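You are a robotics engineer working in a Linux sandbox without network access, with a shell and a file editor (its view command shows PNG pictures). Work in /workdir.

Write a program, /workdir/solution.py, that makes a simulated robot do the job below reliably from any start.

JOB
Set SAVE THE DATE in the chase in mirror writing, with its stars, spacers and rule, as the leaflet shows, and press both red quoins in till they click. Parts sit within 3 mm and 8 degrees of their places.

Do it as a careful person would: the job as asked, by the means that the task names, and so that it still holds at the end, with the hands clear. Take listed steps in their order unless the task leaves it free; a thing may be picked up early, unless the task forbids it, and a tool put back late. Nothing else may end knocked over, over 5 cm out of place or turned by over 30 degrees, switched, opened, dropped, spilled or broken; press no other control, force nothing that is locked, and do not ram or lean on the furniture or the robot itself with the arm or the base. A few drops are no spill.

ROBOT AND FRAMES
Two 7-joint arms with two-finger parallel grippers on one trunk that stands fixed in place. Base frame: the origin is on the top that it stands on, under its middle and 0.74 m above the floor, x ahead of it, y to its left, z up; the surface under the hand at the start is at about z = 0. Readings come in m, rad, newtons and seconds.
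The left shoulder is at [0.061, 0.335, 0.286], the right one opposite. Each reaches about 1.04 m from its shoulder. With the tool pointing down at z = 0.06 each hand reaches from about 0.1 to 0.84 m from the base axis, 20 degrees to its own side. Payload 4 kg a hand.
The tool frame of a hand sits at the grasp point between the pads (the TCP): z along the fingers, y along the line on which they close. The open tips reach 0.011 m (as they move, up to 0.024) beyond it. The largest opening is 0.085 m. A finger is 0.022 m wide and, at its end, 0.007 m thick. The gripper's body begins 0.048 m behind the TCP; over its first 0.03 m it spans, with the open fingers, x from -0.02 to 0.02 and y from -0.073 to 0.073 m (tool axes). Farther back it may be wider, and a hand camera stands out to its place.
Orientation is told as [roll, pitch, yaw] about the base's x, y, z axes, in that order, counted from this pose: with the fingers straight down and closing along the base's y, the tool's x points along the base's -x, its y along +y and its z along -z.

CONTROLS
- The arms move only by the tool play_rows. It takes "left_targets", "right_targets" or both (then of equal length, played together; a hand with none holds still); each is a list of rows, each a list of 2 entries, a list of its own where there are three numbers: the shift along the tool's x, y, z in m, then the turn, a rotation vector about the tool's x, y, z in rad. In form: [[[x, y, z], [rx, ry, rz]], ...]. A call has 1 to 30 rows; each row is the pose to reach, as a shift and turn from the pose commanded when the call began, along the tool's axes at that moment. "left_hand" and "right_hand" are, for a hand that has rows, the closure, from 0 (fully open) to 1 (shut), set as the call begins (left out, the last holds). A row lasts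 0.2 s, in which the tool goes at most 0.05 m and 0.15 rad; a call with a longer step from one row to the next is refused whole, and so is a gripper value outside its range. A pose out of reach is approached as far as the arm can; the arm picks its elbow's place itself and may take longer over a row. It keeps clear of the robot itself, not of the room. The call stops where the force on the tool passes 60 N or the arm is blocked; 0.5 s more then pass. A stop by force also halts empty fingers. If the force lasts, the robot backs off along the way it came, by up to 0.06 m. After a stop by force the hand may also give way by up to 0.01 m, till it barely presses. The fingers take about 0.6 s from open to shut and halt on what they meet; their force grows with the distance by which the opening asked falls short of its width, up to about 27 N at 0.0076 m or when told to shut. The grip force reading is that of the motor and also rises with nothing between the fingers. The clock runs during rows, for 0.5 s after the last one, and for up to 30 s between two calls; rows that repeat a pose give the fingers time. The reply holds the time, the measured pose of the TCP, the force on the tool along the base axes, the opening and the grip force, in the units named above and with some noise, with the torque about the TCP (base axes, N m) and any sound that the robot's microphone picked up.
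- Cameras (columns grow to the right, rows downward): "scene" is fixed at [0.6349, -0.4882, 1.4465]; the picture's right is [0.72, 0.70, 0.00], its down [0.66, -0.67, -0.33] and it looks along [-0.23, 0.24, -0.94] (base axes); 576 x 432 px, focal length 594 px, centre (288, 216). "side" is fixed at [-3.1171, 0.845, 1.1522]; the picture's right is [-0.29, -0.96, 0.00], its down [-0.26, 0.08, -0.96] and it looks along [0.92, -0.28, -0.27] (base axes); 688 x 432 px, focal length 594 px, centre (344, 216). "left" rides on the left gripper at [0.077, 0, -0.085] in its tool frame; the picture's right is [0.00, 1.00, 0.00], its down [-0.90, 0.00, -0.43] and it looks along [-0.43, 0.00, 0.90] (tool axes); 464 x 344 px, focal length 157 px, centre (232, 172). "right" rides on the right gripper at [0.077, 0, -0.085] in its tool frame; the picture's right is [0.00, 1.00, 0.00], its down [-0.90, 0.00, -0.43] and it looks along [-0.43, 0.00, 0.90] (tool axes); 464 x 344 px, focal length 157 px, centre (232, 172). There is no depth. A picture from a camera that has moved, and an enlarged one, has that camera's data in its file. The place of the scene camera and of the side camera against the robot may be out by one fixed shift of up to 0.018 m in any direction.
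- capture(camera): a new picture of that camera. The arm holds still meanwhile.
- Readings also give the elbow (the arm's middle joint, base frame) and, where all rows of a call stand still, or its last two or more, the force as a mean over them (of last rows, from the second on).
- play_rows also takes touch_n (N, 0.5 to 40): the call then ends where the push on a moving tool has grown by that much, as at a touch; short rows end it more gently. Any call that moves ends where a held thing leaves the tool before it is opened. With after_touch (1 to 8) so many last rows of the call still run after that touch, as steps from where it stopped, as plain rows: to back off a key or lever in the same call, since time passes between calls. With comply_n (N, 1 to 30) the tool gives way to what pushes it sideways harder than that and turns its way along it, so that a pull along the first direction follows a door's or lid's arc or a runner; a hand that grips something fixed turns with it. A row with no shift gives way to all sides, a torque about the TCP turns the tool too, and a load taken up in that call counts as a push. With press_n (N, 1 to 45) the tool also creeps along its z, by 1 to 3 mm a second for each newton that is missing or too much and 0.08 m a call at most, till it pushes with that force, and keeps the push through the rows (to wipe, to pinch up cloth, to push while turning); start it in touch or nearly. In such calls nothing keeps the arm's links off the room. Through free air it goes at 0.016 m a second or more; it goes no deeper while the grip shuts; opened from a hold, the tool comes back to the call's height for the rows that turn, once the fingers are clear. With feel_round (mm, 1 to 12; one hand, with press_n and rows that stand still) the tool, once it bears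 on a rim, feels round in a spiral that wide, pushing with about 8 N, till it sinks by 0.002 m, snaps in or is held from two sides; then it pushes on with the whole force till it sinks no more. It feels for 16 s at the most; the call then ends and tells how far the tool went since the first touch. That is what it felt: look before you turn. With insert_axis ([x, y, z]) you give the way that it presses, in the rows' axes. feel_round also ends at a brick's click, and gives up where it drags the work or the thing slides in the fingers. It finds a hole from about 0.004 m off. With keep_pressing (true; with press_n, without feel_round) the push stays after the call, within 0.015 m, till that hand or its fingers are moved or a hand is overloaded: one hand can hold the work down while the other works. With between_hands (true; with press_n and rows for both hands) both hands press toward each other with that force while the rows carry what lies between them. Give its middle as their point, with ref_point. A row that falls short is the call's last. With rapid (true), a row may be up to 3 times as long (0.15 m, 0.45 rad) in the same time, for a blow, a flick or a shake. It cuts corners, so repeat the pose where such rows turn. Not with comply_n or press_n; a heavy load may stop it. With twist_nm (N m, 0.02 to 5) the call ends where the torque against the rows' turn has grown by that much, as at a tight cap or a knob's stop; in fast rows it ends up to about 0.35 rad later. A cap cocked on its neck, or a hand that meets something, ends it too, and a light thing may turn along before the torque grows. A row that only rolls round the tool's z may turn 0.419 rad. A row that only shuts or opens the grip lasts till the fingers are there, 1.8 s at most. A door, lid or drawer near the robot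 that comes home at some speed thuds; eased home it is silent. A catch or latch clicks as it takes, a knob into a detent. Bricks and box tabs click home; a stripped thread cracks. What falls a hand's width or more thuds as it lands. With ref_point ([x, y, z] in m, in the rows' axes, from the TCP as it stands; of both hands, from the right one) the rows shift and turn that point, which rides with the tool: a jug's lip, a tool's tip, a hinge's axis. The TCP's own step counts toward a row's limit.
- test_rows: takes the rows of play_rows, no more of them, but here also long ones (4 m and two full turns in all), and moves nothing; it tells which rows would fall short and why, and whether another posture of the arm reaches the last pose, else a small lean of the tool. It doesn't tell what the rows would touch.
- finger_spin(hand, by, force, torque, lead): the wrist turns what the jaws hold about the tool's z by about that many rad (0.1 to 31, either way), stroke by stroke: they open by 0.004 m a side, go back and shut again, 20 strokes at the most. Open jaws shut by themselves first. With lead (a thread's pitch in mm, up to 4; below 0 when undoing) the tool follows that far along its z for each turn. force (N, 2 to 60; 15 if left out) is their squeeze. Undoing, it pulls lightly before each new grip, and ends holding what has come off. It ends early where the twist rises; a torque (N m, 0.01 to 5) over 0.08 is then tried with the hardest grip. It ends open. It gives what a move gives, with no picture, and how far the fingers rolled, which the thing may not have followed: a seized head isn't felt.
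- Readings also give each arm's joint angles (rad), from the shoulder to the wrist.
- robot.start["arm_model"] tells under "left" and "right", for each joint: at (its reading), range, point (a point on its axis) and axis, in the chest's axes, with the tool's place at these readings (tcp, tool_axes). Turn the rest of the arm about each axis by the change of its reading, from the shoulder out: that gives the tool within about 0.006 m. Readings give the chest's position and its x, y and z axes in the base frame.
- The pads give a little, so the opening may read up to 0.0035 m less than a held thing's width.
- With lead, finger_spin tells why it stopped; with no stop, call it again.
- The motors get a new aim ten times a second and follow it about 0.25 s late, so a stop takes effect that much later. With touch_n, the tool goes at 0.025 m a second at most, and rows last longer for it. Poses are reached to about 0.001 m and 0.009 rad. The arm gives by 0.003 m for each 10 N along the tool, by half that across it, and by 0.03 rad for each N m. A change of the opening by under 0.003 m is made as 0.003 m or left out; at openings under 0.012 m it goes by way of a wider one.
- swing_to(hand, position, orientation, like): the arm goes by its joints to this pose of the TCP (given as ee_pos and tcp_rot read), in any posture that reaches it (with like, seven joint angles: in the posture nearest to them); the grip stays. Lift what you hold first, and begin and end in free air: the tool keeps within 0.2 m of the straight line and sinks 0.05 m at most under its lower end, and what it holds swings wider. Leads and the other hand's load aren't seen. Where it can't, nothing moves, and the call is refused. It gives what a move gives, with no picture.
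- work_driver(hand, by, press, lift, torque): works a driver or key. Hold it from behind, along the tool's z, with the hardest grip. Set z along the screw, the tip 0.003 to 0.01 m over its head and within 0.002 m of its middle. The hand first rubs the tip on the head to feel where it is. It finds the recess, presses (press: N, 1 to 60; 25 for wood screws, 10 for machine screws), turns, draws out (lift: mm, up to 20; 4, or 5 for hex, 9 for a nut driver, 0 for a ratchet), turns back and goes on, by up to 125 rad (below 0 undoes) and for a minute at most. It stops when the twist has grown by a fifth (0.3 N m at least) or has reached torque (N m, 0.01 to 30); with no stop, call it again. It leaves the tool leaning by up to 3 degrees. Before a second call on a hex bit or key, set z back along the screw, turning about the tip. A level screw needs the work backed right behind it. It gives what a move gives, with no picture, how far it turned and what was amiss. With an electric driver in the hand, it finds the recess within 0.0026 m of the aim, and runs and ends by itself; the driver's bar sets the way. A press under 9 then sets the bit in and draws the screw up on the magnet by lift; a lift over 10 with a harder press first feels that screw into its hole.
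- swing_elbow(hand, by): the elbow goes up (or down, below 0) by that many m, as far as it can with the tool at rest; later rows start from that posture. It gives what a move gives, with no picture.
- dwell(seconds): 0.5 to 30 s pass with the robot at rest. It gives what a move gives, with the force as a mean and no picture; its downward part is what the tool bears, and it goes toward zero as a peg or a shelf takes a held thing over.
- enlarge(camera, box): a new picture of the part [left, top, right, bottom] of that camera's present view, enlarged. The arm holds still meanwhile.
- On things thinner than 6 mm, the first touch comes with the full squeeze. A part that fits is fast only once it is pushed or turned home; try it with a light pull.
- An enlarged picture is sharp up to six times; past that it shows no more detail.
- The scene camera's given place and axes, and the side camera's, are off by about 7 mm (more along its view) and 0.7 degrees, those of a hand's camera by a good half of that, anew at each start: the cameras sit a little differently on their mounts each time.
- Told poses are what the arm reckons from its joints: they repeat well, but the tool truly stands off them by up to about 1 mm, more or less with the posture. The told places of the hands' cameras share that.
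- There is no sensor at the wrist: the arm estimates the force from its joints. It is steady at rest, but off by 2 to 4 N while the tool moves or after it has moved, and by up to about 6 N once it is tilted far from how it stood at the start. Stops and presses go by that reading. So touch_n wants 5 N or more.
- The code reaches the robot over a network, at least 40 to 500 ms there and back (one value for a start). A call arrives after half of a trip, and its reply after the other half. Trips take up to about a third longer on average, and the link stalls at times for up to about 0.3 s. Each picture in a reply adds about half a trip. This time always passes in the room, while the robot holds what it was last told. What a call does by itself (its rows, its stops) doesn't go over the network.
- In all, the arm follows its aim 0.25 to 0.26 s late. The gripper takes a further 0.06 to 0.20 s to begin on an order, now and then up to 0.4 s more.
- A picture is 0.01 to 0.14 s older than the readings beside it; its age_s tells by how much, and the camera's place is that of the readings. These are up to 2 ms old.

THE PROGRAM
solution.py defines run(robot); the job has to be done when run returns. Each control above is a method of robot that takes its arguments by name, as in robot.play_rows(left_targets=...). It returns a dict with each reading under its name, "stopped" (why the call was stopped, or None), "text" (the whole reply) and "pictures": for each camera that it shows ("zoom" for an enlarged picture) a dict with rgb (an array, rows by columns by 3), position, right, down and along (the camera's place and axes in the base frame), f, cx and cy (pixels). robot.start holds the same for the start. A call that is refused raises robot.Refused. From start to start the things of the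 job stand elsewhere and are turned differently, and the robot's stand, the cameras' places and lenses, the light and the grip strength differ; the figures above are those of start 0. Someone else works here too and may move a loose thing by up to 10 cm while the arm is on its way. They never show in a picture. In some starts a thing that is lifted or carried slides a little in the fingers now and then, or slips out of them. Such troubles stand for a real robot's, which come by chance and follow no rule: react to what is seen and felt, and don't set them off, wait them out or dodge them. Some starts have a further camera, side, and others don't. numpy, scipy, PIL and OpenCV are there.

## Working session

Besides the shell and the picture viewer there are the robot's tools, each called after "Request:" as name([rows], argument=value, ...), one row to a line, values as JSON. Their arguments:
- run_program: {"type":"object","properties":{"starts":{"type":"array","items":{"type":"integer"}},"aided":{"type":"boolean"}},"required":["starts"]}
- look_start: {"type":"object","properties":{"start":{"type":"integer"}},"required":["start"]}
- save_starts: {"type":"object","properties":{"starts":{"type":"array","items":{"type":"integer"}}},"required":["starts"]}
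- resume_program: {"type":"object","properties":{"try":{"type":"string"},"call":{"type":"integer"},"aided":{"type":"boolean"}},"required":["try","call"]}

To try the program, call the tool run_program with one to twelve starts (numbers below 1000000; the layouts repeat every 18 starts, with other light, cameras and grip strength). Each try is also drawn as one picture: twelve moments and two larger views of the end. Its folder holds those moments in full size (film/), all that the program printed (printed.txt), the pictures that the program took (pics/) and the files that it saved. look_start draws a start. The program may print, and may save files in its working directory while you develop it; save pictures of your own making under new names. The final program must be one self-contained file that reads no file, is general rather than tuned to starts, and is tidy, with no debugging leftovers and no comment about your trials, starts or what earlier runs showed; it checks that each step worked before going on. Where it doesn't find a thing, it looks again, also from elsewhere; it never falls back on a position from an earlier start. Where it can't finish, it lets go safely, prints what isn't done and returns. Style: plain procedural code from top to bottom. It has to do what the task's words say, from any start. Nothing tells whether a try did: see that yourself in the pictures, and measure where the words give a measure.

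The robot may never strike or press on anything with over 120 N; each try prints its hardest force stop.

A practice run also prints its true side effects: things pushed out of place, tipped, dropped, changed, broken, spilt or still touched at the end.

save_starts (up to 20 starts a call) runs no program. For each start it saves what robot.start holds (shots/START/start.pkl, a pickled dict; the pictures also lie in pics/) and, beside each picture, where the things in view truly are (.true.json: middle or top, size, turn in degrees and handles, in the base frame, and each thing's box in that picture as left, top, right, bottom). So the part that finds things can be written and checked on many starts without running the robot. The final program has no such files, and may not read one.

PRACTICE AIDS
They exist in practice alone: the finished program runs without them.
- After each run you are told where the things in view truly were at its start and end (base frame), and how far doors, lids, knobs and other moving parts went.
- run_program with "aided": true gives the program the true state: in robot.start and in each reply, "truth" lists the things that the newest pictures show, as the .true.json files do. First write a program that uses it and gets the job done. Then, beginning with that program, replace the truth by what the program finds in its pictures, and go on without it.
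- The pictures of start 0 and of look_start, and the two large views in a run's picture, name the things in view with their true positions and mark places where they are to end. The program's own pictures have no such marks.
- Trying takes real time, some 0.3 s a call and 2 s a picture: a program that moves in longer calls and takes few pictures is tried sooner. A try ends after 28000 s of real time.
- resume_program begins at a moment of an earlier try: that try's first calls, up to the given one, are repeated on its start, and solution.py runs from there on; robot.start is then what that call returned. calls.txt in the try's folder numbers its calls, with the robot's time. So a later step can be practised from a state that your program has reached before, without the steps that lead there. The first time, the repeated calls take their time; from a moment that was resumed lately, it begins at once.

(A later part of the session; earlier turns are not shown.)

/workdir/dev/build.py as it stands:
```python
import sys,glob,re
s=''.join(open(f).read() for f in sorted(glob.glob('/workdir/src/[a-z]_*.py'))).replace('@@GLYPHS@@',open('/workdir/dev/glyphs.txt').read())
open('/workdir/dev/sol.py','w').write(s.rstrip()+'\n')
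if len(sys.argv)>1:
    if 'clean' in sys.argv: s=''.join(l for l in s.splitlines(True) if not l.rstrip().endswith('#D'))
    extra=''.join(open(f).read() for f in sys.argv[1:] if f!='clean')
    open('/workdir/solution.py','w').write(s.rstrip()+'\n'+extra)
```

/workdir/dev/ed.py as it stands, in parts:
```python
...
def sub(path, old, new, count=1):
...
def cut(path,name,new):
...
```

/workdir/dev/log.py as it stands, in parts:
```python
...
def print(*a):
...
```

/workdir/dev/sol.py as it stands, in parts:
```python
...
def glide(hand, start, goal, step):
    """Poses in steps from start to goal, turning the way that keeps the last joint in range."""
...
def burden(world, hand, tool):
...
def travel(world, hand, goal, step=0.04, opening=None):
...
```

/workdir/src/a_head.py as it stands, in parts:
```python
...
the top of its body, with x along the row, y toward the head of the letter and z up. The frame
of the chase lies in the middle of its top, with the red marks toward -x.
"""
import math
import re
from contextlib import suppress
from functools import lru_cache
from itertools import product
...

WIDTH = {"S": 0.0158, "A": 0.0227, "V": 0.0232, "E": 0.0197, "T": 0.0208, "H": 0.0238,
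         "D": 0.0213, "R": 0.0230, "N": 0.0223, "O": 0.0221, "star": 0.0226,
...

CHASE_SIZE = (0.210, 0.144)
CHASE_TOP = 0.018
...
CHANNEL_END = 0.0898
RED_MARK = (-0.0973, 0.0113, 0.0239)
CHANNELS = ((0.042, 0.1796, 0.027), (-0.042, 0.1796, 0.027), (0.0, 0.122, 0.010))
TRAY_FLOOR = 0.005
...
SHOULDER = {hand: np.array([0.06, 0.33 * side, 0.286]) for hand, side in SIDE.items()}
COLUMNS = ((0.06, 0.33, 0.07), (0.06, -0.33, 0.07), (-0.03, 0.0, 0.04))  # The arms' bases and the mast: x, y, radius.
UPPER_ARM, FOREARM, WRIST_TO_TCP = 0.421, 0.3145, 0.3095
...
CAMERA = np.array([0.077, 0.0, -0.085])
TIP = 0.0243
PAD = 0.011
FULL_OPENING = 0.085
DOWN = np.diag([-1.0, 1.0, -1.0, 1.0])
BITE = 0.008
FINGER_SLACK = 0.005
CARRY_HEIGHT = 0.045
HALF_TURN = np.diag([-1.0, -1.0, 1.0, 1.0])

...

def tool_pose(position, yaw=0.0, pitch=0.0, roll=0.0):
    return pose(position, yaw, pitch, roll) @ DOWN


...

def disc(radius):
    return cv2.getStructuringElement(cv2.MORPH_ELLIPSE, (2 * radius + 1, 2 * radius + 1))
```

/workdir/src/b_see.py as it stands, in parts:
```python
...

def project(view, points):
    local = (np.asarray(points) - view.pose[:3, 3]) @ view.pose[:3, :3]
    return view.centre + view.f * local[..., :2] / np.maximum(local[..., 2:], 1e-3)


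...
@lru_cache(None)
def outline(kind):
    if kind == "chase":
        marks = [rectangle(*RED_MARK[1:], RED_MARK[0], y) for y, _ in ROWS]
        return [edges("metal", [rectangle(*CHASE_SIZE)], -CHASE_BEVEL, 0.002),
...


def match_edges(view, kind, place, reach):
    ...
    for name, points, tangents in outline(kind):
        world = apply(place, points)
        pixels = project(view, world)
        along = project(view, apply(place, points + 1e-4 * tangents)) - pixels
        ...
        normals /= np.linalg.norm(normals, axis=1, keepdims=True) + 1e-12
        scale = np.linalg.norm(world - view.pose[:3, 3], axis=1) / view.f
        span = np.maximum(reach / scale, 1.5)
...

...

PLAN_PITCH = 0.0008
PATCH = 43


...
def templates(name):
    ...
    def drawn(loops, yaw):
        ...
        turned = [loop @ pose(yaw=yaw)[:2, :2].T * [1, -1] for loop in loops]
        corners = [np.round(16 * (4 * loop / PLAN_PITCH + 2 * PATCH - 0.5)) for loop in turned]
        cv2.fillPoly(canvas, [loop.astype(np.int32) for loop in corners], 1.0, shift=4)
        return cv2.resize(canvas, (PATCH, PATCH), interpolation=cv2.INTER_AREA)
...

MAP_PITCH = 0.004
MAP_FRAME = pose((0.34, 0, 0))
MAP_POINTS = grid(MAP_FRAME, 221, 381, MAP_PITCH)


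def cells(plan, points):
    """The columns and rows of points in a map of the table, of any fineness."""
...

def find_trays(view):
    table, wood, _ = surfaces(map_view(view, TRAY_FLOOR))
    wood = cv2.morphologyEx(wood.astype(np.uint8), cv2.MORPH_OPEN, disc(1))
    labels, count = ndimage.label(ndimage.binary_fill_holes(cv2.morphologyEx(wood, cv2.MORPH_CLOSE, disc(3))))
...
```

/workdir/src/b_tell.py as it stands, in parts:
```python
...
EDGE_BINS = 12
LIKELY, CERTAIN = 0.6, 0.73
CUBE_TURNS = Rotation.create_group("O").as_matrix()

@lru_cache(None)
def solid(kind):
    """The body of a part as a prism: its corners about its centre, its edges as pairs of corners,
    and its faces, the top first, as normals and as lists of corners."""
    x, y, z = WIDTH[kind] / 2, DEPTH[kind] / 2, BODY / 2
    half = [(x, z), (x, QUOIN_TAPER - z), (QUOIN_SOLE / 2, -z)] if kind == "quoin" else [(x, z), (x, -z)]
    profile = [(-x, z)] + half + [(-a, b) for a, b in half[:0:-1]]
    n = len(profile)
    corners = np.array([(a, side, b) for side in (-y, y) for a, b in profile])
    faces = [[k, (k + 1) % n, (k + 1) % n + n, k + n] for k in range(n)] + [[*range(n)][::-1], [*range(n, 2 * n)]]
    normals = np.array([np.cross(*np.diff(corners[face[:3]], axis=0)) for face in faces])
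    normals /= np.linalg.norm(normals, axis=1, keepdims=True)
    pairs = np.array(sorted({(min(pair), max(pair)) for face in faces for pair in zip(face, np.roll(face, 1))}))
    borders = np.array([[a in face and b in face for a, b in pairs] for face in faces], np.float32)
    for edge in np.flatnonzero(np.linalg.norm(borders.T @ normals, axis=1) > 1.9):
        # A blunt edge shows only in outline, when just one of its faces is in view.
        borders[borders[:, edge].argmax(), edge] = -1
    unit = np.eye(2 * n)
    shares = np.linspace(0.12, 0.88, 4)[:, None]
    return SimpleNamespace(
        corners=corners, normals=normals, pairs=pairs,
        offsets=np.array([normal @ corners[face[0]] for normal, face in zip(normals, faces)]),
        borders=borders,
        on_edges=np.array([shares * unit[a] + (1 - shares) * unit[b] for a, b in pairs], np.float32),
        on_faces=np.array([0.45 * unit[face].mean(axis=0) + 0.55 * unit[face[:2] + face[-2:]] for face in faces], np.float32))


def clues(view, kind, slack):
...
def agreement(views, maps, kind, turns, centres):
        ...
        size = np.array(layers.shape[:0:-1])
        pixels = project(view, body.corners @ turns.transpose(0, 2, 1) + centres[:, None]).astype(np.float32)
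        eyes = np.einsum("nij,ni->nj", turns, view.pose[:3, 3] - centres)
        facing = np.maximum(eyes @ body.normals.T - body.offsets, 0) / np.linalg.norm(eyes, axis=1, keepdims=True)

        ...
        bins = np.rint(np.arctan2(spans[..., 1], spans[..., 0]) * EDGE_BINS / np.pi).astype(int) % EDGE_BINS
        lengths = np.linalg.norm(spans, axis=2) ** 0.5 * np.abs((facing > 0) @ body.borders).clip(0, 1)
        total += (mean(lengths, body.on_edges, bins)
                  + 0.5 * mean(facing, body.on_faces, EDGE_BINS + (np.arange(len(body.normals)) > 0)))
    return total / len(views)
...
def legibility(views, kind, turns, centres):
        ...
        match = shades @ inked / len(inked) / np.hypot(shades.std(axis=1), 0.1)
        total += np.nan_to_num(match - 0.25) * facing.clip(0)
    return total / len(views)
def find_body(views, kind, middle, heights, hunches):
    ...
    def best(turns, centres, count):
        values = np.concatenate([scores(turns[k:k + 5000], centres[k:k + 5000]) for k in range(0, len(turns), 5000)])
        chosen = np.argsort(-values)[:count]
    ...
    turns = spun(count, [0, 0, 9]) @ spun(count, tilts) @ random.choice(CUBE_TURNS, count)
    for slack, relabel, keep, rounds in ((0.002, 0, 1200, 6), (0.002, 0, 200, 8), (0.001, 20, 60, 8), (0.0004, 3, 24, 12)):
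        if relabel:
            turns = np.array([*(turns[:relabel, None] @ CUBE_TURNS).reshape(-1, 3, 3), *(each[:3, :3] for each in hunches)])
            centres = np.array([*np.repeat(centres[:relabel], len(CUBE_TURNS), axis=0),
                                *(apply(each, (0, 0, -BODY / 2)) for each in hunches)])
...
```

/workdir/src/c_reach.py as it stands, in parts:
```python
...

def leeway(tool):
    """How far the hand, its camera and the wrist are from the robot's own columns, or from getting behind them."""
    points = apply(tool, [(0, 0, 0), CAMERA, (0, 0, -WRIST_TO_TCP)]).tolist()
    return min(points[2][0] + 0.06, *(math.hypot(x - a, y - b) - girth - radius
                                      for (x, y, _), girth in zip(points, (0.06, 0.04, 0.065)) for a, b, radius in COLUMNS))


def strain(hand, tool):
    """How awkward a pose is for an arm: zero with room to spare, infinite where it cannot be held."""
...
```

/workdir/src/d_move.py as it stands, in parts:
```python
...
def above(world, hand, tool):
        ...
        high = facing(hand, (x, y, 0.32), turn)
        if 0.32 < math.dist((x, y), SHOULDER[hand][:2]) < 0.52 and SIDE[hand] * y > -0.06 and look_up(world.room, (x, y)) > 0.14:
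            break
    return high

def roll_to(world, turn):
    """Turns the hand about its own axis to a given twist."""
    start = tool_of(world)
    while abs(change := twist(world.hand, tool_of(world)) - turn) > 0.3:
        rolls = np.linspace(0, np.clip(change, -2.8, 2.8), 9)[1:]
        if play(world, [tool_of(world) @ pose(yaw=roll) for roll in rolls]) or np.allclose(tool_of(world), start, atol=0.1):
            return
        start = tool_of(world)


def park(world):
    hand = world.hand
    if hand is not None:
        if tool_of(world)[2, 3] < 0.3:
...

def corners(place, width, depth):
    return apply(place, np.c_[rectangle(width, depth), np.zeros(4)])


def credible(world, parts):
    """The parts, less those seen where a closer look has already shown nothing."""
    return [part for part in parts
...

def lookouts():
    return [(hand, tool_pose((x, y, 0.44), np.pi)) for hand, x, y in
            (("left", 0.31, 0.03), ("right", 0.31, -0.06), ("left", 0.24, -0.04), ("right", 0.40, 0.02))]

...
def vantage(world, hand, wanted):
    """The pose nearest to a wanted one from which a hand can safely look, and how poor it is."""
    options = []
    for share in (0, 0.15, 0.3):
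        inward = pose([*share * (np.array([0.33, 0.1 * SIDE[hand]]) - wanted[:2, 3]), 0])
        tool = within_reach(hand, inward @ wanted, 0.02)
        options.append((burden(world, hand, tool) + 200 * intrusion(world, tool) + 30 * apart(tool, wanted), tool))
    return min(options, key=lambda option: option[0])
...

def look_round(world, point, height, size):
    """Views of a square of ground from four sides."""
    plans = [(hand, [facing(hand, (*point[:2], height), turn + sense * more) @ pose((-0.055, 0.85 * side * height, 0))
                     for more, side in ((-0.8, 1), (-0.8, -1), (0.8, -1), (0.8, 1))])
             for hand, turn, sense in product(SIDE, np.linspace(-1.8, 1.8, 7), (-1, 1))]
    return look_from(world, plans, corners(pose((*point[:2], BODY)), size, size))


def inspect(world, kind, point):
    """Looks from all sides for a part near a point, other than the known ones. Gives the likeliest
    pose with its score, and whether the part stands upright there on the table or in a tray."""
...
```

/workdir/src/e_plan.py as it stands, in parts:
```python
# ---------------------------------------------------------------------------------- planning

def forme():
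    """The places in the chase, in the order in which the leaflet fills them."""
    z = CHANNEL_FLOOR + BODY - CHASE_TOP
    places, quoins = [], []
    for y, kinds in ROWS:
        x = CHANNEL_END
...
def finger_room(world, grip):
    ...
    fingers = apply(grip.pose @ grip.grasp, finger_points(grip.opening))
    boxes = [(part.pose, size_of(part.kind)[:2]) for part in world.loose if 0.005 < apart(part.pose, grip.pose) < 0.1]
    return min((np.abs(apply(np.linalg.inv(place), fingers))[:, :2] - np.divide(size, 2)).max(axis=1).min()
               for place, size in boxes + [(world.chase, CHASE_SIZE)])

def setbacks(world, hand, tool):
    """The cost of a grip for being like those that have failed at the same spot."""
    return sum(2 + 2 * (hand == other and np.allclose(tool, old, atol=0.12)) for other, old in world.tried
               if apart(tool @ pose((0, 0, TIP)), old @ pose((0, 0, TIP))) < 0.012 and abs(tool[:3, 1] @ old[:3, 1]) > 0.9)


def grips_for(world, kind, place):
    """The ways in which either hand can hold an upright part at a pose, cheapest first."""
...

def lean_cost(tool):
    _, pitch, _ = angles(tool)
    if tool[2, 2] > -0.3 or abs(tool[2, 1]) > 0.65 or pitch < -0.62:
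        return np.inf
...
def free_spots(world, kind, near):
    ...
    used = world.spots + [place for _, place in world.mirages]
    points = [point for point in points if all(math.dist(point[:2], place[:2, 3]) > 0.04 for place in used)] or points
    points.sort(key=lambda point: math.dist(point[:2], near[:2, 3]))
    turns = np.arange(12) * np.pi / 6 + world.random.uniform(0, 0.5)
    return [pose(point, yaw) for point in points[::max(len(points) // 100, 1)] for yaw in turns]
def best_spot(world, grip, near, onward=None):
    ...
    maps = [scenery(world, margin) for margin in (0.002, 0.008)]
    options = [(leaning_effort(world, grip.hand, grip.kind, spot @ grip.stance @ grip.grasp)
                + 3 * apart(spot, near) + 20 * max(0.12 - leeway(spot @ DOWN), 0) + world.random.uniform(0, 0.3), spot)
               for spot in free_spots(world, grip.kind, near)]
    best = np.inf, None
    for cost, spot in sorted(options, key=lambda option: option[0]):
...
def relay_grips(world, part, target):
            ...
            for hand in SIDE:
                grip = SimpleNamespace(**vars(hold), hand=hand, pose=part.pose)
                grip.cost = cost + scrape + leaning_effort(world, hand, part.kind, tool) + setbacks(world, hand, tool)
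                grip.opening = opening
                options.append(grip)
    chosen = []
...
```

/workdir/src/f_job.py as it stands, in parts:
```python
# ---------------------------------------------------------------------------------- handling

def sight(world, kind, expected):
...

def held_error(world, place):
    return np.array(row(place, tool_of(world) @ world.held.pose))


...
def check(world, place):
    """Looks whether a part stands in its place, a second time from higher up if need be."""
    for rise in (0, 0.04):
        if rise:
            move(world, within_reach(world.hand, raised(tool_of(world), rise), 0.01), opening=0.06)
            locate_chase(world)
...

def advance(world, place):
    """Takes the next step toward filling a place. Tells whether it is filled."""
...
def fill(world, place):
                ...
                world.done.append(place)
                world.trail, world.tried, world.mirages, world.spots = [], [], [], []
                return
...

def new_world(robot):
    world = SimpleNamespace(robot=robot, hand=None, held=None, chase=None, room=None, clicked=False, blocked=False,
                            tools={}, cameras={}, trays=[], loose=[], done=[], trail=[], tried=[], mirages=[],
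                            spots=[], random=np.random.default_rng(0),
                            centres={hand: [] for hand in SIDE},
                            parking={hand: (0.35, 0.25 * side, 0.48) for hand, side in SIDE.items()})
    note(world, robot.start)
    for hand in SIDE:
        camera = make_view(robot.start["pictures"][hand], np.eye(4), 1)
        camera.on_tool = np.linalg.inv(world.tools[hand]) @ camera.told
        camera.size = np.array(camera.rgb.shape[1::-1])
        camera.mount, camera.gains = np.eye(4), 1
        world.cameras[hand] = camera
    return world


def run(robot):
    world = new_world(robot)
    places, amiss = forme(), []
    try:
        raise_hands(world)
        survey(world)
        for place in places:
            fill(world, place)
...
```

```bash
cd /workdir && cp -r src /tmp/src_before_tidy && python3 - <<'E'
import sys
sys.path.insert(0,'dev')
from ed import *
A,B,T,C,D,E,F='a_head.py','b_see.py','b_tell.py','c_reach.py','d_move.py','e_plan.py','f_job.py'
sub(A,'''of the chase lies in the middle of its top, with the red marks toward -x.
"""''','''of the chase lies in the middle of its top, with the red marks toward -x.

Everything is found with the hands' cameras. Each part is looked at before it is taken, in the
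fingers, and in its place. One that has slipped or been moved is searched for, stood upright on a
free spot if need be, and taken afresh.
"""''')
sub(A,'''WIDTH = {"S"''','''# The parts: along the row, across it, and the heights of the body and of the raised face.
WIDTH = {"S"''')
sub(A,'''CHASE_SIZE = (0.210, 0.144)''','''# The chase, the trays and the table.
CHASE_SIZE = (0.210, 0.144)''')
sub(A,'RED_MARK = (-0.0973, 0.0113, 0.0239)','RED_MARK = (-0.0973, 0.0113, 0.0239)  # x, length, width')
sub(A,'(0.0, 0.122, 0.010))','(0.0, 0.122, 0.010))  # y, length, width')
sub(A,'''COLUMNS = ((0.06, 0.33, 0.07), (0.06, -0.33, 0.07), (-0.03, 0.0, 0.04))  # The arms' bases and the mast: x, y, radius.''',
 '''COLUMNS = ((0.06, 0.33, 0.07), (0.06, -0.33, 0.07), (-0.03, 0.0, 0.04))  # arm bases and mast: x, y, radius''')
sub(A,'''TIP = 0.0243
PAD = 0.011
''','''TIP = 0.0243  # how far the nearly shut fingertips reach beyond the TCP
PAD = 0.011  # half the width of a finger
''')
sub(A,'''BITE = 0.008
FINGER_SLACK = 0.005
CARRY_HEIGHT = 0.045
''','''BITE = 0.008  # how far below the top of a part the fingertips take hold
FINGER_SLACK = 0.005  # the gap between a part and each opened finger
CARRY_HEIGHT = 0.045
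''')
sub(A,'''def tool_pose(position, yaw=0.0, pitch=0.0, roll=0.0):
''','''def tool_pose(position, yaw=0.0, pitch=0.0, roll=0.0):
    """A pose of the tool, with the angles counted as the robot does, from pointing down."""
''')
sub(A,'''def disc(radius):''','''def corners(place, width, depth):
    """The corners of a rectangle about a pose."""
    return apply(place, np.c_[rectangle(width, depth), np.zeros(4)])


def disc(radius):''')
cut(D,'corners','')
# pictures
sub(B,'''def project(view, points):
''','''def project(view, points):
    """The pixels at which a view shows points of the base frame."""
''')
sub(B,'''def outline(kind):
''','''def outline(kind):
    """The edges by which a thing is fitted to a picture, in its own frame."""
''')
sub(B,'''        corners = [np.round(16 * (4 * loop / PLAN_PITCH + 2 * PATCH - 0.5)) for loop in turned]
        cv2.fillPoly(canvas, [loop.astype(np.int32) for loop in corners], 1.0, shift=4)''','''        scaled = [np.round(16 * (4 * loop / PLAN_PITCH + 2 * PATCH - 0.5)) for loop in turned]
        cv2.fillPoly(canvas, [loop.astype(np.int32) for loop in scaled], 1.0, shift=4)''')
sub(B,'''        world = apply(place, points)
        pixels = project(view, world)''','''        placed = apply(place, points)
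        pixels = project(view, placed)''')
sub(B,'np.linalg.norm(world - view.pose[:3, 3], axis=1)','np.linalg.norm(placed - view.pose[:3, 3], axis=1)')
sub(B,'''def find_trays(view):
''','''def find_trays(view):
    """The large patches of wood that have the table round them."""
''')
sub(B,'''MAP_PITCH = 0.004
MAP_FRAME = pose((0.34, 0, 0))
MAP_POINTS = grid(MAP_FRAME, 221, 381, MAP_PITCH)


def cells''','''def cells''')
sub(B,'''PLAN_PITCH = 0.0008
PATCH = 43
''','''# Plans are fine pictures of a few blocks from straight above; maps are coarse ones of the whole table.
PLAN_PITCH = 0.0008
PATCH = 43
MAP_PITCH = 0.004
MAP_FRAME = pose((0.34, 0, 0))
MAP_POINTS = grid(MAP_FRAME, 221, 381, MAP_PITCH)
''')
# tell
cut(T,'solid','''
def solid(kind):
    """The body of a part as a prism: its vertices about its centre, its edges as pairs of vertices,
    its faces with the top first, and the mixes of vertices that give points on edges and faces."""
    x, y, z = WIDTH[kind] / 2, DEPTH[kind] / 2, BODY / 2
    half = [(x, z), (x, QUOIN_TAPER - z), (QUOIN_SOLE / 2, -z)] if kind == "quoin" else [(x, z), (x, -z)]
    profile = [(-x, z)] + half + [(-a, b) for a, b in half[:0:-1]]
    n = len(profile)
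    vertices = np.array([(a, side, b) for side in (-y, y) for a, b in profile])
    faces = [[k, (k + 1) % n, (k + 1) % n + n, k + n] for k in range(n)]
    faces += [[*range(n)][::-1], [*range(n, 2 * n)]]
    normals = np.array([np.cross(*np.diff(vertices[face[:3]], axis=0)) for face in faces])
    normals /= np.linalg.norm(normals, axis=1, keepdims=True)
    pairs = np.array(sorted({(min(pair), max(pair)) for face in faces for pair in zip(face, np.roll(face, 1))}))
    borders = np.array([[a in face and b in face for a, b in pairs] for face in faces], np.float32)
    for edge in np.flatnonzero(np.linalg.norm(borders.T @ normals, axis=1) > 1.9):
        # A blunt edge shows only in outline, when just one of its faces is in view.
        borders[borders[:, edge].argmax(), edge] = -1
    unit = np.eye(2 * n, dtype=np.float32)
    shares = np.linspace(0.12, 0.88, 4, dtype=np.float32)[:, None]
    return SimpleNamespace(
        vertices=vertices, normals=normals, pairs=pairs, borders=borders,
        offsets=np.array([normal @ vertices[face[0]] for normal, face in zip(normals, faces)]),
        on_edges=np.array([shares * unit[a] + (1 - shares) * unit[b] for a, b in pairs]),
        on_faces=np.array([0.45 * unit[face].mean(axis=0) + 0.55 * unit[face[:2] + face[-2:]] for face in faces]))
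''')
s=open('src/'+T).read().replace('body.corners','body.vertices').replace('facing = ','frontal = ').replace('(facing > 0)','(frontal > 0)').replace('mean(facing,','mean(frontal,').replace('facing.clip','frontal.clip')
open('src/'+T,'w').write(s)
sub(T,'LIKELY, CERTAIN = 0.6, 0.73\n','LIKELY, CERTAIN = 0.6, 0.73  # scores of a pose\n')
sub(T,'''        values = np.concatenate([scores(turns[k:k + 5000], centres[k:k + 5000]) for k in range(0, len(turns), 5000)])''',
'''        batches = [slice(k, k + 5000) for k in range(0, len(turns), 5000)]
        values = np.concatenate([scores(turns[batch], centres[batch]) for batch in batches])''')
sub(T,'''    for slack, relabel, keep, rounds in ((0.002, 0, 1200, 6), (0.002, 0, 200, 8), (0.001, 20, 60, 8), (0.0004, 3, 24, 12)):
        if relabel:
            turns = np.array([*(turns[:relabel, None] @ CUBE_TURNS).reshape(-1, 3, 3), *(each[:3, :3] for each in hunches)])
''','''    passes = (0.002, 0, 1200, 6), (0.002, 0, 200, 8), (0.001, 20, 60, 8), (0.0004, 3, 24, 12)
    for slack, relabel, keep, rounds in passes:
        if relabel:
            # The bodies are nearly cubes, so the best ones are tried with each face as the top.
            turns = np.array([*(turns[:relabel, None] @ CUBE_TURNS).reshape(-1, 3, 3),
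                              *(each[:3, :3] for each in hunches)])
''')
# reach
cut(C,'leeway','''
def leeway(tool):
    """How far the hand, its camera and the wrist are from the robot's own columns, and from getting behind them."""
    points = apply(tool, [(0, 0, 0), CAMERA, (0, 0, -WRIST_TO_TCP)]).tolist()
    gaps = [math.hypot(x - a, y - b) - girth - radius
            for (x, y, _), girth in zip(points, (0.06, 0.04, 0.065)) for a, b, radius in COLUMNS]
    return min(*gaps, points[2][0] + 0.06)
''')
# move
sub(D,'''        if 0.32 < math.dist((x, y), SHOULDER[hand][:2]) < 0.52 and SIDE[hand] * y > -0.06 and look_up(world.room, (x, y)) > 0.14:
''','''        easy = 0.32 < math.dist((x, y), SHOULDER[hand][:2]) < 0.52 and SIDE[hand] * y > -0.06
        if easy and look_up(world.room, (x, y)) > 0.14:
''')
cut(D,'roll_to','''
def roll_to(world, turn):
    """Turns the hand about its own axis to a given twist, as far as it goes."""
    while abs(change := twist(world.hand, tool_of(world)) - turn) > 0.3:
        start = tool_of(world)
        rolls = np.linspace(0, np.clip(change, -2.8, 2.8), 9)[1:]
        stopped = play(world, [start @ pose(yaw=roll) for roll in rolls])
        if stopped or np.allclose(tool_of(world), start, atol=0.1):
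            return
''')
sub(D,'''def park(world):
''','''def park(world):
    """Takes the working hand up and aside, out of the other one's way."""
''')
sub(D,'''def lookouts():
''','''def lookouts():
    """The hands and the poses from which the whole table is in view."""
''')
cut(D,'look_round','''
def look_round(world, point, height, size):
    """Views of a square of ground from four sides."""
    plans = []
    for hand, turn, sense in product(SIDE, np.linspace(-1.8, 1.8, 7), (-1, 1)):
        tools = [facing(hand, (*point[:2], height), turn + sense * more) @ pose((-0.055, aside * height, 0))
                 for more, aside in ((-0.8, 0.85), (-0.8, -0.85), (0.8, -0.85), (0.8, 0.85))]
        plans.append((hand, tools))
    return look_from(world, plans, corners(pose((*point[:2], BODY)), size, size))
''')
# plan
sub(E,'''    boxes = [(part.pose, size_of(part.kind)[:2]) for part in world.loose if 0.005 < apart(part.pose, grip.pose) < 0.1]
''','''    neighbours = [part for part in world.loose if 0.005 < apart(part.pose, grip.pose) < 0.1]
    boxes = [(part.pose, size_of(part.kind)[:2]) for part in neighbours]
''')
cut(E,'setbacks','''
def setbacks(world, hand, tool):
    """The cost of a grip for being like those that have failed at the same spot."""
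    tips = pose((0, 0, TIP))
    return sum(2 + 2 * (hand == other and np.allclose(tool, old, atol=0.12)) for other, old in world.tried
               if apart(tool @ tips, old @ tips) < 0.012 and abs(tool[:3, 1] @ old[:3, 1]) > 0.9)
''')
sub(E,'''def lean_cost(tool):
''','''def lean_cost(tool):
    """The cost of a pose for leaning; the hand can lean far only with its camera on top."""
''')
sub(E,'''    points = [point for point in points if all(math.dist(point[:2], place[:2, 3]) > 0.04 for place in used)] or points
    points.sort(key=lambda point: math.dist(point[:2], near[:2, 3]))
''','''    fresh = [point for point in points if all(math.dist(point[:2], place[:2, 3]) > 0.04 for place in used)]
    points = sorted(fresh or points, key=lambda point: math.dist(point[:2], near[:2, 3]))
''')
sub(E,'''    options = [(leaning_effort(world, grip.hand, grip.kind, spot @ grip.stance @ grip.grasp)
                + 3 * apart(spot, near) + 20 * max(0.12 - leeway(spot @ DOWN), 0) + world.random.uniform(0, 0.3), spot)
               for spot in free_spots(world, grip.kind, near)]
''','''    options = []
    for spot in free_spots(world, grip.kind, near):
        cost = 3 * apart(spot, near) + 20 * max(0.12 - leeway(spot @ DOWN), 0) + world.random.uniform(0, 0.3)
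        options.append((cost + leaning_effort(world, grip.hand, grip.kind, spot @ grip.stance @ grip.grasp), spot))
''')
sub(E,'''                grip = SimpleNamespace(**vars(hold), hand=hand, pose=part.pose)
                grip.cost = cost + scrape + leaning_effort(world, hand, part.kind, tool) + setbacks(world, hand, tool)
                grip.opening = opening
                options.append(grip)''','''                more = scrape + leaning_effort(world, hand, part.kind, tool) + setbacks(world, hand, tool)
                grip = SimpleNamespace(**vars(hold), hand=hand, pose=part.pose)
                grip.cost, grip.opening = cost + more, opening
                options.append(grip)''')
sub(E,'''# ---------------------------------------------------------------------------------- planning

''','''# ---------------------------------------------------------------------------------- planning

# A grip tells which hand takes a part of which kind at which pose, the grasp (the tool's pose in the
# part's frame), the part's size across the fingers, their opening before they shut, and a cost. It has
# a spot if the part is first to be stood there instead of going to its place.

''')
# job
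sub(F,'''    for rise in (0, 0.04):
        if rise:
            move(world, within_reach(world.hand, raised(tool_of(world), rise), 0.01), opening=0.06)''','''    for again in (False, True):
        if again:
            move(world, within_reach(world.hand, raised(tool_of(world), 0.04), 0.01), opening=0.06)''')
sub(F,'''def held_error(world, place):
''','''def held_error(world, place):
    """The shift and the turn by which the held part is off a pose."""
''')
cut(F,'new_world','''
def new_world(robot):
    """All that is known about the robot and the work."""
    world = SimpleNamespace(
        robot=robot, tools={}, cameras={}, random=np.random.default_rng(0),
        hand=None,  # the hand at work, while the other one is parked
        parking={hand: (0.35, 0.25 * side, 0.48) for hand, side in SIDE.items()},
        held=None,  # the grip on the part in the fingers, with the part's pose in the tool's frame
        centres={hand: [] for hand in SIDE},  # where each camera has seen letters between the jaws
        chase=None, trays=[], room=None, floors=None,
        loose=[],  # the parts that stand upright off the chase
        done=[],  # the places that are filled
        clicked=False, blocked=False)
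    start_afresh(world)
    note(world, robot.start)
    for hand in SIDE:
        camera = make_view(robot.start["pictures"][hand], np.eye(4), 1)
        camera.on_tool = np.linalg.inv(world.tools[hand]) @ camera.told
        camera.size = np.array(camera.rgb.shape[1::-1])
        camera.mount, camera.gains = np.eye(4), 1
        world.cameras[hand] = camera
    return world
''')
cut(F,'fill','''
def start_afresh(world):
    """Clears what is remembered of the attempts at one place."""
    world.trail = []  # where a part that may have gone astray was last
    world.tried = []  # the hands and poses that have been used
    world.spots = []  # the spots on which the part has been stood
    world.mirages = []  # the kinds and poses that a closer look has not borne out
    world.entries = 0
    world.clicked = False


def fill(world, place):
    """Brings a part of the right kind to a place, trying again after each mishap."""
    mishap = None
    for _ in range(24):
        try:
            if mishap:
                recover(world)
            mishap = None
            if advance(world, place):
                world.done.append(place)
                start_afresh(world)
                return
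        except (Mishap, world.robot.Refused) as reason:
            print(f"! mishap at {world.readings['clock']}: {reason}")  #D
            mishap = reason
    raise Stuck(f"the {place.kind} cannot be set: {mishap or 'it does not come to stand upright'}")
''')
sub(F,'''        clicked=False, blocked=False)''','''        blocked=False)''')
sub(F,'''def run(robot):
''','''def run(robot):
    """Does the job, and says what is left of it if it cannot be finished."""
''')
sub(F,'''# ---------------------------------------------------------------------------------- handling
''','''# ---------------------------------------------------------------------------------- handling
''')
sub(F,'''def advance(world, place):''','''# ----------------------------------------------------------------------------------- the job

def advance(world, place):''')
E
sed -i 's/world.trail, world.tried, world.mirages, world.spots = \[\], \[\], \[\], \[\]/start_afresh(world)/' dev/x_drop.py
python3 dev/build.py clean; awk 'length>116 {print FILENAME":"FNR": "length": "$0}' solution.py | cut -c1-200; python3 -c "import ast;ast.parse(open('/workdir/solution.py').read())"; sed -n '/^def solid/,/^def clues/p' solution.py | head -5; grep -n -B3 "^def solid" solution.py; tail -30 solution.py
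```

```text
def solid(kind):
    """The body of a part as a prism: its vertices about its centre, its edges as pairs of vertices,
    its faces with the top first, and the mixes of vertices that give points on edges and faces."""
    x, y, z = WIDTH[kind] / 2, DEPTH[kind] / 2, BODY / 2
    half = [(x, z), (x, QUOIN_TAPER - z), (QUOIN_SOLE / 2, -z)] if kind == "quoin" else [(x, z), (x, -z)]
568-
569-
570-@lru_cache(None)
571:def solid(kind):
        chase=None, trays=[], room=None, floors=None,
        loose=[],  # the parts that stand upright off the chase
        done=[],  # the places that are filled
        blocked=False)
    start_afresh(world)
    note(world, robot.start)
    for hand in SIDE:
        camera = make_view(robot.start["pictures"][hand], np.eye(4), 1)
        camera.on_tool = np.linalg.inv(world.tools[hand]) @ camera.told
        camera.size = np.array(camera.rgb.shape[1::-1])
        camera.mount, camera.gains = np.eye(4), 1
        world.cameras[hand] = camera
    return world


def run(robot):
    """Does the job, and says what is left of it if it cannot be finished."""
    world = new_world(robot)
    places, amiss = forme(), []
    try:
        raise_hands(world)
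        survey(world)
        for place in places:
            fill(world, place)
        amiss = review(world)
    except (Mishap, Stuck, robot.Refused) as reason:
        print(f"Not done, or not checked: {reason}")
    withdraw(world)
    for place in amiss + places[len(world.done):]:
        print(f"Not done: the {place.kind} at {np.round(place.pose[:2, 3], 3)} in the chase")
```

```bash
cd /workdir && cat > dev/x_drop2.py <<'E'


_put, _fill, _left = put, fill, {}
_rng = None
def put(world, place):
    global _rng
    _rng = _rng or np.random.default_rng(int(abs(world.chase[0, 3]) * 1e6))
    if id(place) not in _left:
        _left[id(place)] = 4 if place.kind == 'rule' else 2 if place.kind == 'quoin' else int(_rng.random() < 0.1)
    if _left[id(place)] > 0:
        _left[id(place)] -= 1
        goal = holding_at(world, lifted(world.chase @ place.pose))
        poses = glide(world.hand, tool_of(world), goal, 0.03)
        k = int(_rng.choice([0, _rng.integers(len(poses)), max(len(poses) - 1 - _rng.integers(4), 0)], p=[0.1, 0.4, 0.5]))
        if k > 0:
            travel(world, world.hand, poses[k - 1], 0.03)
        if _rng.random() < 0.6:
            t = tool_of(world) @ pose((0, 0, TIP)) @ pose((0, 0, 0), 0, _rng.uniform(-0.3, 0.3) * (place.kind != 'rule'), _rng.uniform(-0.3, 0.3)) @ pose((0, 0, -TIP))
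            if burden(world, world.hand, t) < 1:
                move(world, t)
        held, world.held = world.held, None
        trail = [(tool_of(world) @ held.pose)[:3, 3]] + world.trail[:1]
        start_afresh(world)
        world.trail = trail
        play(world, glide(world.hand, tool_of(world), poses[min(k + 1, len(poses) - 1)], 0.03), 0.06)
        print(f'! DROPPED {place.kind} at {world.readings["clock"]}')
        raise Again()
    return _put(world, place)
class Again(Exception):
    pass
def fill(world, place):
    while True:
        try:
            _fill(world, place)
        except Again:
            with suppress(Mishap): recover(world)
            continue
        except Stuck as reason:
            print('! STUCK', reason)
            with suppress(Mishap, Stuck): recover(world)
            start_afresh(world)
        break
    pickle.dump(_LOG, open('log.pkl', 'wb'))
_SHOWN = ('! STUCK', '! Trace', 'Not done', 'END')
E
python3 dev/build.py dev/log.py dev/x_drop2.py
```

```text
(no output)
```

Request:
run_program(starts=[44,45,46,47,48,49])

```text
start 44: the program ran to its end; ended at 3483 s after 1554 calls; force stops 0; side effects: none; picture: runs/022_start44/film.png
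truly, at the start (base frame, m): type chase middle [0.284, 0.002, 0.009], turned -82.0 degrees; letter s block middle [0.254, -0.248, 0.017], turned -83.0 degrees; letter a block middle [0.215, 0.342, 0.017], turned -93.0 degrees; letter v block middle [0.334, 0.261, 0.017], turned -103.0 degrees; letter e block middle [0.345, 0.318, 0.017], turned -99.0 degrees; letter t block middle [0.261, -0.305, 0.017], turned -88.0 degrees; letter h block middle [0.269, -0.363, 0.017], turned -82.0 degrees; letter e block middle [0.327, -0.297, 0.017], turned -83.0 degrees; spacer block middle [0.27, 0.273, 0.015], turned -101.0 degrees; star block middle [0.29, 0.387, 0.017], turned -96.0 degrees; letter d block middle [0.311, -0.182, 0.017], turned -91.0 degrees; letter a block middle [0.28, 0.33, 0.017], turned -106.0 degrees; letter t block middle [0.204, -0.372, 0.017], turned -76.0 degrees; letter e block middle [0.194, 0.228, 0.017], turned -107.0 degrees; star block middle [0.246, -0.19, 0.017], turned -74.0 degrees; spacer block middle [0.205, 0.285, 0.015], turned -106.0 degrees
truly, at the end (base frame, m): type chase middle [0.284, 0.002, 0.009], turned -82.0 degrees; letter s block middle [0.337, -0.073, 0.02], turned -82.0 degrees; letter a block middle [0.245, -0.022, 0.02], turned -82.0 degrees; letter v block middle [0.331, -0.031, 0.02], turned -82.0 degrees; letter e block middle [0.328, -0.01, 0.02], turned -82.0 degrees; spacer block middle [0.325, 0.008, 0.018], turned -82.0 degrees; letter t block middle [0.323, 0.026, 0.02], turned -82.0 degrees; letter h block middle [0.319, 0.048, 0.02], turned -82.0 degrees; letter e block middle [0.316, 0.07, 0.02], turned -82.0 degrees; spacer block middle [0.254, -0.085, 0.018], turned -82.0 degrees; star block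 middle [0.235, 0.04, 0.02], turned -82.0 degrees; letter d block middle [0.248, -0.044, 0.02], turned -82.0 degrees; letter a block middle [0.335, -0.054, 0.02], turned -82.0 degrees; letter t block middle [0.241, -0.001, 0.02], turned -82.0 degrees; letter e block middle [0.239, 0.019, 0.02], turned -82.0 degrees; star block middle [0.251, -0.066, 0.02], turned -82.0 degrees
! STUCK the rule cannot be set: the arm falls short
Not done: the quoin at [-0.081 -0.042] in the chase
END real 3606 pictures 386

start 45: the program ran to its end; ended at 2933 s after 1507 calls; force stops 0; side effects: none; picture: runs/022_start45/film.png
truly, at the start (base frame, m): type chase middle [0.273, -0.028, 0.009], turned 81.0 degrees; letter s block middle [0.267, -0.295, 0.017], turned -70.0 degrees; letter a block middle [0.319, 0.279, 0.017], turned -84.0 degrees; letter v block middle [0.449, 0.218, 0.017], turned -94.0 degrees; letter e block middle [0.451, 0.276, 0.017], turned -90.0 degrees; letter t block middle [0.288, -0.349, 0.017], turned -75.0 degrees; letter h block middle [0.308, -0.403, 0.017], turned -69.0 degrees; letter e block middle [0.349, -0.326, 0.017], turned -70.0 degrees; spacer block middle [0.383, 0.22, 0.015], turned -93.0 degrees; star block middle [0.386, 0.336, 0.017], turned -87.0 degrees; letter d block middle [0.308, -0.217, 0.017], turned -78.0 degrees; letter a block middle [0.385, 0.278, 0.017], turned -97.0 degrees; letter t block middle [0.246, -0.427, 0.017], turned -63.0 degrees; letter e block middle [0.316, 0.163, 0.017], turned -98.0 degrees; star block middle [0.246, -0.241, 0.017], turned -61.0 degrees; spacer block middle [0.317, 0.221, 0.015], turned -97.0 degrees
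truly, at the end (base frame, m): type chase middle [0.273, -0.027, 0.009], turned 81.0 degrees; letter s block middle [0.244, 0.06, 0.02], turned 81.0 degrees; letter a block middle [0.317, -0.016, 0.02], turned 81.0 degrees; letter v block middle [0.237, 0.018, 0.02], turned 81.0 degrees; letter e block middle [0.31, -0.057, 0.02], turned 81.0 degrees; spacer block middle [0.304, -0.097, 0.018], turned -99.0 degrees; letter t block middle [0.228, -0.039, 0.02], turned 81.0 degrees; letter h block middle [0.308, -0.403, 0.017], turned -69.0 degrees; letter e block middle [0.234, -0.003, 0.02], turned 81.0 degrees; spacer block middle [0.231, -0.021, 0.018], turned -99.0 degrees; star block middle [0.324, 0.028, 0.02], turned 81.0 degrees; letter d block middle [0.321, 0.006, 0.02], turned 81.0 degrees; letter a block middle [0.241, 0.041, 0.02], turned 81.0 degrees; letter t block middle [0.314, -0.038, 0.02], turned 81.0 degrees; letter e block middle [0.222, -0.08, 0.02], turned 82.0 degrees; star block middle [0.307, -0.078, 0.02], turned 81.0 degrees
! STUCK no H is to be found
! STUCK the rule cannot be set: the fingers met something above the rule
Not done: the quoin at [-0.081  0.042] in the chase
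Not done: the quoin at [-0.081 -0.042] in the chase
END real 3035 pictures 434

start 46: the program ran to its end; ended at 2658 s after 1262 calls; force stops 0; side effects: none; picture: runs/022_start46/film.png
truly, at the start (base frame, m): type chase middle [0.332, -0.022, 0.009], turned -89.0 degrees; letter a block middle [0.318, 0.332, 0.017], turned -106.0 degrees; letter v block middle [0.416, 0.226, 0.017], turned -116.0 degrees; letter e block middle [0.439, 0.279, 0.017], turned -113.0 degrees; letter t block middle [0.329, -0.376, 0.017], turned -70.0 degrees; letter h block middle [0.354, -0.428, 0.017], turned -64.0 degrees; letter e block middle [0.388, -0.347, 0.017], turned -65.0 degrees; spacer block middle [0.355, 0.253, 0.015], turned -115.0 degrees; star block middle [0.402, 0.359, 0.017], turned -109.0 degrees; letter d block middle [0.338, -0.243, 0.017], turned -73.0 degrees; letter a block middle [0.379, 0.306, 0.017], turned -119.0 degrees; letter e block middle [0.272, 0.226, 0.017], turned -120.0 degrees; spacer block middle [0.295, 0.279, 0.015], turned -119.0 degrees; double rule middle [0.475, -0.027, 0.012], turned 61.0 degrees; spring quoin middle [0.393, 0.173, 0.015], turned -114.0 degrees; type leaflet middle [0.645, 0.01, 0.133], turned -89.0 degrees
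truly, at the end (base frame, m): type chase middle [0.332, -0.022, 0.009], turned -89.0 degrees; letter s block middle [0.376, -0.103, 0.02], turned -89.0 degrees; letter a block middle [0.375, -0.084, 0.02], turned -89.0 degrees; letter v block middle [0.375, -0.061, 0.02], turned -89.0 degrees; letter e block middle [0.374, 0.041, 0.02], turned -89.0 degrees; spacer block middle [0.29, 0.042, 0.018], turned -89.0 degrees; letter t block middle [0.375, -0.003, 0.02], turned -89.0 degrees; letter h block middle [0.374, 0.019, 0.02], turned -89.0 degrees; letter e block middle [0.375, -0.039, 0.02], turned -89.0 degrees; spacer block middle [0.375, -0.021, 0.018], turned -89.0 degrees; star block middle [0.292, -0.085, 0.02], turned -89.0 degrees; letter d block middle [0.291, -0.063, 0.02], turned -89.0 degrees; letter a block middle [0.29, -0.041, 0.02], turned -89.0 degrees; letter t block middle [0.29, -0.019, 0.02], turned -89.0 degrees; letter e block middle [0.29, 0.001, 0.02], turned -89.0 degrees; star block middle [0.289, 0.022, 0.02], turned -89.0 degrees
! STUCK the rule cannot be set: the fingers met something above the rule
Not done: the quoin at [-0.081 -0.042] in the chase
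END real 2538 pictures 308

start 47: the program ran to its end; ended at 1994 s after 1135 calls; force stops 0; side effects: pressed on wallx+ with the arm or base; picture: runs/022_start47/film.png
truly, at the start (base frame, m): type chase middle [0.377, -0.039, 0.009], turned -78.0 degrees; letter s block middle [0.326, -0.297, 0.017], turned -75.0 degrees; letter a block middle [0.33, 0.3, 0.017], turned -92.0 degrees; letter v block middle [0.451, 0.222, 0.017], turned -101.0 degrees; letter e block middle [0.46, 0.279, 0.017], turned -98.0 degrees; spacer block middle [0.248, -0.258, 0.015], turned -66.0 degrees; letter t block middle [0.341, -0.353, 0.017], turned -81.0 degrees; letter h block middle [0.356, -0.409, 0.017], turned -74.0 degrees; letter e block middle [0.405, -0.336, 0.017], turned -76.0 degrees; spacer block middle [0.386, 0.232, 0.015], turned -100.0 degrees; star block middle [0.404, 0.347, 0.017], turned -94.0 degrees; letter d block middle [0.375, -0.224, 0.017], turned -84.0 degrees; letter a block middle [0.395, 0.289, 0.017], turned -105.0 degrees; letter t block middle [0.293, -0.426, 0.017], turned -69.0 degrees; letter e block middle [0.312, 0.185, 0.017], turned -105.0 degrees; star block middle [0.311, -0.241, 0.017], turned -67.0 degrees
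truly, at the end (base frame, m): type chase middle [0.377, -0.039, 0.009], turned -78.0 degrees; letter s block middle [0.435, -0.11, 0.02], turned -78.0 degrees; letter a block middle [0.431, -0.092, 0.02], turned -78.0 degrees; letter v block middle [0.426, -0.069, 0.02], turned -78.0 degrees; letter e block middle [0.331, -0.025, 0.02], turned -78.0 degrees; spacer block middle [0.322, 0.014, 0.018], turned -78.0 degrees; letter t block middle [0.414, -0.013, 0.02], turned -78.0 degrees; letter h block middle [0.409, 0.009, 0.02], turned -78.0 degrees; letter e block middle [0.404, 0.03, 0.02], turned -78.0 degrees; spacer block middle [0.353, -0.128, 0.018], turned -78.0 degrees; star block middle [0.326, -0.005, 0.02], turned -78.0 degrees; letter d block middle [0.344, -0.088, 0.02], turned -78.0 degrees; letter a block middle [0.34, -0.066, 0.02], turned -78.0 degrees; letter t block middle [0.335, -0.045, 0.02], turned -78.0 degrees; letter e block middle [0.421, -0.048, 0.02], turned -78.0 degrees; star block middle [0.349, -0.109, 0.02], turned -78.0 degrees
! STUCK the quoin cannot be set: stopped in row 2 (right hand): the arm was blocked (upper arm on something outside); the commanded pose is now the measured one
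Not done: the S at [0.082 0.042] in the chase
Not done: the A at [0.063 0.042] in the chase
Not done: the V at [0.04  0.042] in the chase
Not done: the E at [0.018 0.042] in the chase
Not done: the spacer at [0.    0.042] in the chase
Not done: the T at [-0.018  0.042] in the chase
Not done: the H at [-0.04   0.042] in the chase
Not done: the E at [-0.062  0.042] in the chase
Not done: the spacer at [ 0.082 -0.042] in the chase
Not done: the star at [ 0.062 -0.042] in the chase
Not done: the D at [ 0.041 -0.042] in the chase
Not done: the A at [ 0.019 -0.042] in the chase
Not done: the T at [-0.003 -0.042] in the chase
Not done: the E at [-0.023 -0.042] in the chase
Not done: the star at [-0.045 -0.042] in the chase
Not done: the spacer at [-0.064 -0.042] in the chase
Not done: the rule at [0. 0.] in the chase
Not done: the quoin at [-0.081  0.042] in the chase
Not done: the quoin at [-0.081 -0.042] in the chase
END real 1767 pictures 260

start 48: the program ran to its end; ended at 3139 s after 1285 calls; force stops 0; side effects: none; picture: runs/022_start48/film.png
truly, at the start (base frame, m): type chase middle [0.328, 0.023, 0.009], turned -97.0 degrees; letter s block middle [0.275, -0.23, 0.017], turned -78.0 degrees; letter a block middle [0.216, 0.342, 0.017], turned -72.0 degrees; letter v block middle [0.356, 0.31, 0.017], turned -82.0 degrees; letter e block middle [0.345, 0.367, 0.017], turned -78.0 degrees; spacer block middle [0.198, -0.187, 0.015], turned -69.0 degrees; letter t block middle [0.287, -0.287, 0.017], turned -84.0 degrees; letter h block middle [0.299, -0.343, 0.017], turned -77.0 degrees; letter e block middle [0.352, -0.273, 0.017], turned -79.0 degrees; spacer block middle [0.291, 0.298, 0.015], turned -80.0 degrees; star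 block middle [0.27, 0.412, 0.017], turned -74.0 degrees; letter d block middle [0.327, -0.159, 0.017], turned -86.0 degrees; letter a block middle [0.28, 0.355, 0.017], turned -85.0 degrees; letter t block middle [0.235, -0.357, 0.017], turned -71.0 degrees; letter e block middle [0.238, 0.228, 0.017], turned -85.0 degrees; star block middle [0.263, -0.173, 0.017], turned -69.0 degrees
truly, at the end (base frame, m): type chase middle [0.328, 0.023, 0.009], turned -97.0 degrees; letter s block middle [0.36, -0.063, 0.02], turned -97.0 degrees; letter a block middle [0.362, -0.044, 0.02], turned -97.0 degrees; letter v block middle [0.365, -0.021, 0.02], turned -97.0 degrees; letter e block middle [0.368, 0.0, 0.02], turned -97.0 degrees; spacer block middle [0.369, 0.018, 0.018], turned -97.0 degrees; letter t block middle [0.372, 0.036, 0.02], turned -97.0 degrees; letter h block middle [0.375, 0.058, 0.02], turned -97.0 degrees; letter e block middle [0.377, 0.08, 0.02], turned -97.0 degrees; spacer block middle [0.277, -0.053, 0.018], turned 83.0 degrees; star block middle [0.292, 0.072, 0.02], turned -97.0 degrees; letter d block middle [0.282, -0.012, 0.02], turned -97.0 degrees; letter a block middle [0.284, 0.009, 0.02], turned -97.0 degrees; letter t block middle [0.286, 0.031, 0.02], turned -97.0 degrees; letter e block middle [0.289, 0.051, 0.02], turned -97.0 degrees; star block middle [0.279, -0.034, 0.02], turned -97.0 degrees
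! STUCK the rule cannot be set: the fingers met something above the rule
Not done: the quoin at [-0.081 -0.042] in the chase
END real 3194 pictures 321

start 49: the program ran to its end; ended at 2552 s after 1267 calls; force stops 0; side effects: none; picture: runs/022_start49/film.png
truly, at the start (base frame, m): type chase middle [0.319, -0.039, 0.009], turned -106.0 degrees; letter s block middle [0.336, -0.308, 0.017], turned -98.0 degrees; letter a block middle [0.235, 0.315, 0.017], turned -92.0 degrees; letter v block middle [0.356, 0.235, 0.017], turned -102.0 degrees; letter e block middle [0.365, 0.293, 0.017], turned -99.0 degrees; spacer block middle [0.279, -0.242, 0.015], turned -89.0 degrees; letter t block middle [0.328, -0.366, 0.017], turned -104.0 degrees; letter h block middle [0.319, -0.423, 0.017], turned -98.0 degrees; letter e block middle [0.393, -0.375, 0.017], turned -99.0 degrees; spacer block middle [0.29, 0.246, 0.015], turned -101.0 degrees; star block middle [0.31, 0.361, 0.017], turned -95.0 degrees; letter d block middle [0.409, -0.26, 0.017], turned -107.0 degrees; letter a block middle [0.3, 0.304, 0.017], turned -105.0 degrees; letter t block middle [0.254, -0.414, 0.017], turned -92.0 degrees; letter e block middle [0.216, 0.2, 0.017], turned -106.0 degrees; star block middle [0.344, -0.251, 0.017], turned -90.0 degrees
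truly, at the end (base frame, m): type chase middle [0.319, -0.039, 0.009], turned -106.0 degrees; letter s block middle [0.337, -0.129, 0.02], turned -106.0 degrees; letter a block middle [0.342, -0.11, 0.02], turned -106.0 degrees; letter v block middle [0.348, -0.088, 0.02], turned -106.0 degrees; letter e block middle [0.355, -0.067, 0.02], turned -106.0 degrees; spacer block middle [0.256, -0.106, 0.018], turned -106.0 degrees; letter t block middle [0.364, -0.032, 0.02], turned -105.0 degrees; letter h block middle [0.37, -0.011, 0.02], turned -105.0 degrees; letter e block middle [0.376, 0.01, 0.02], turned -105.0 degrees; spacer block middle [0.359, -0.05, 0.018], turned 75.0 degrees; star block middle [0.262, -0.087, 0.02], turned -106.0 degrees; letter d block middle [0.267, -0.066, 0.02], turned -106.0 degrees; letter a block middle [0.273, -0.045, 0.02], turned -106.0 degrees; letter t block middle [0.279, -0.024, 0.02], turned -106.0 degrees; letter e block middle [0.285, -0.005, 0.02], turned -106.0 degrees; star block middle [0.29, 0.017, 0.02], turned -105.0 degrees
! STUCK the rule cannot be set: the fingers met something above the rule
Not done: the quoin at [-0.081 -0.042] in the chase
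END real 2618 pictures 309
```

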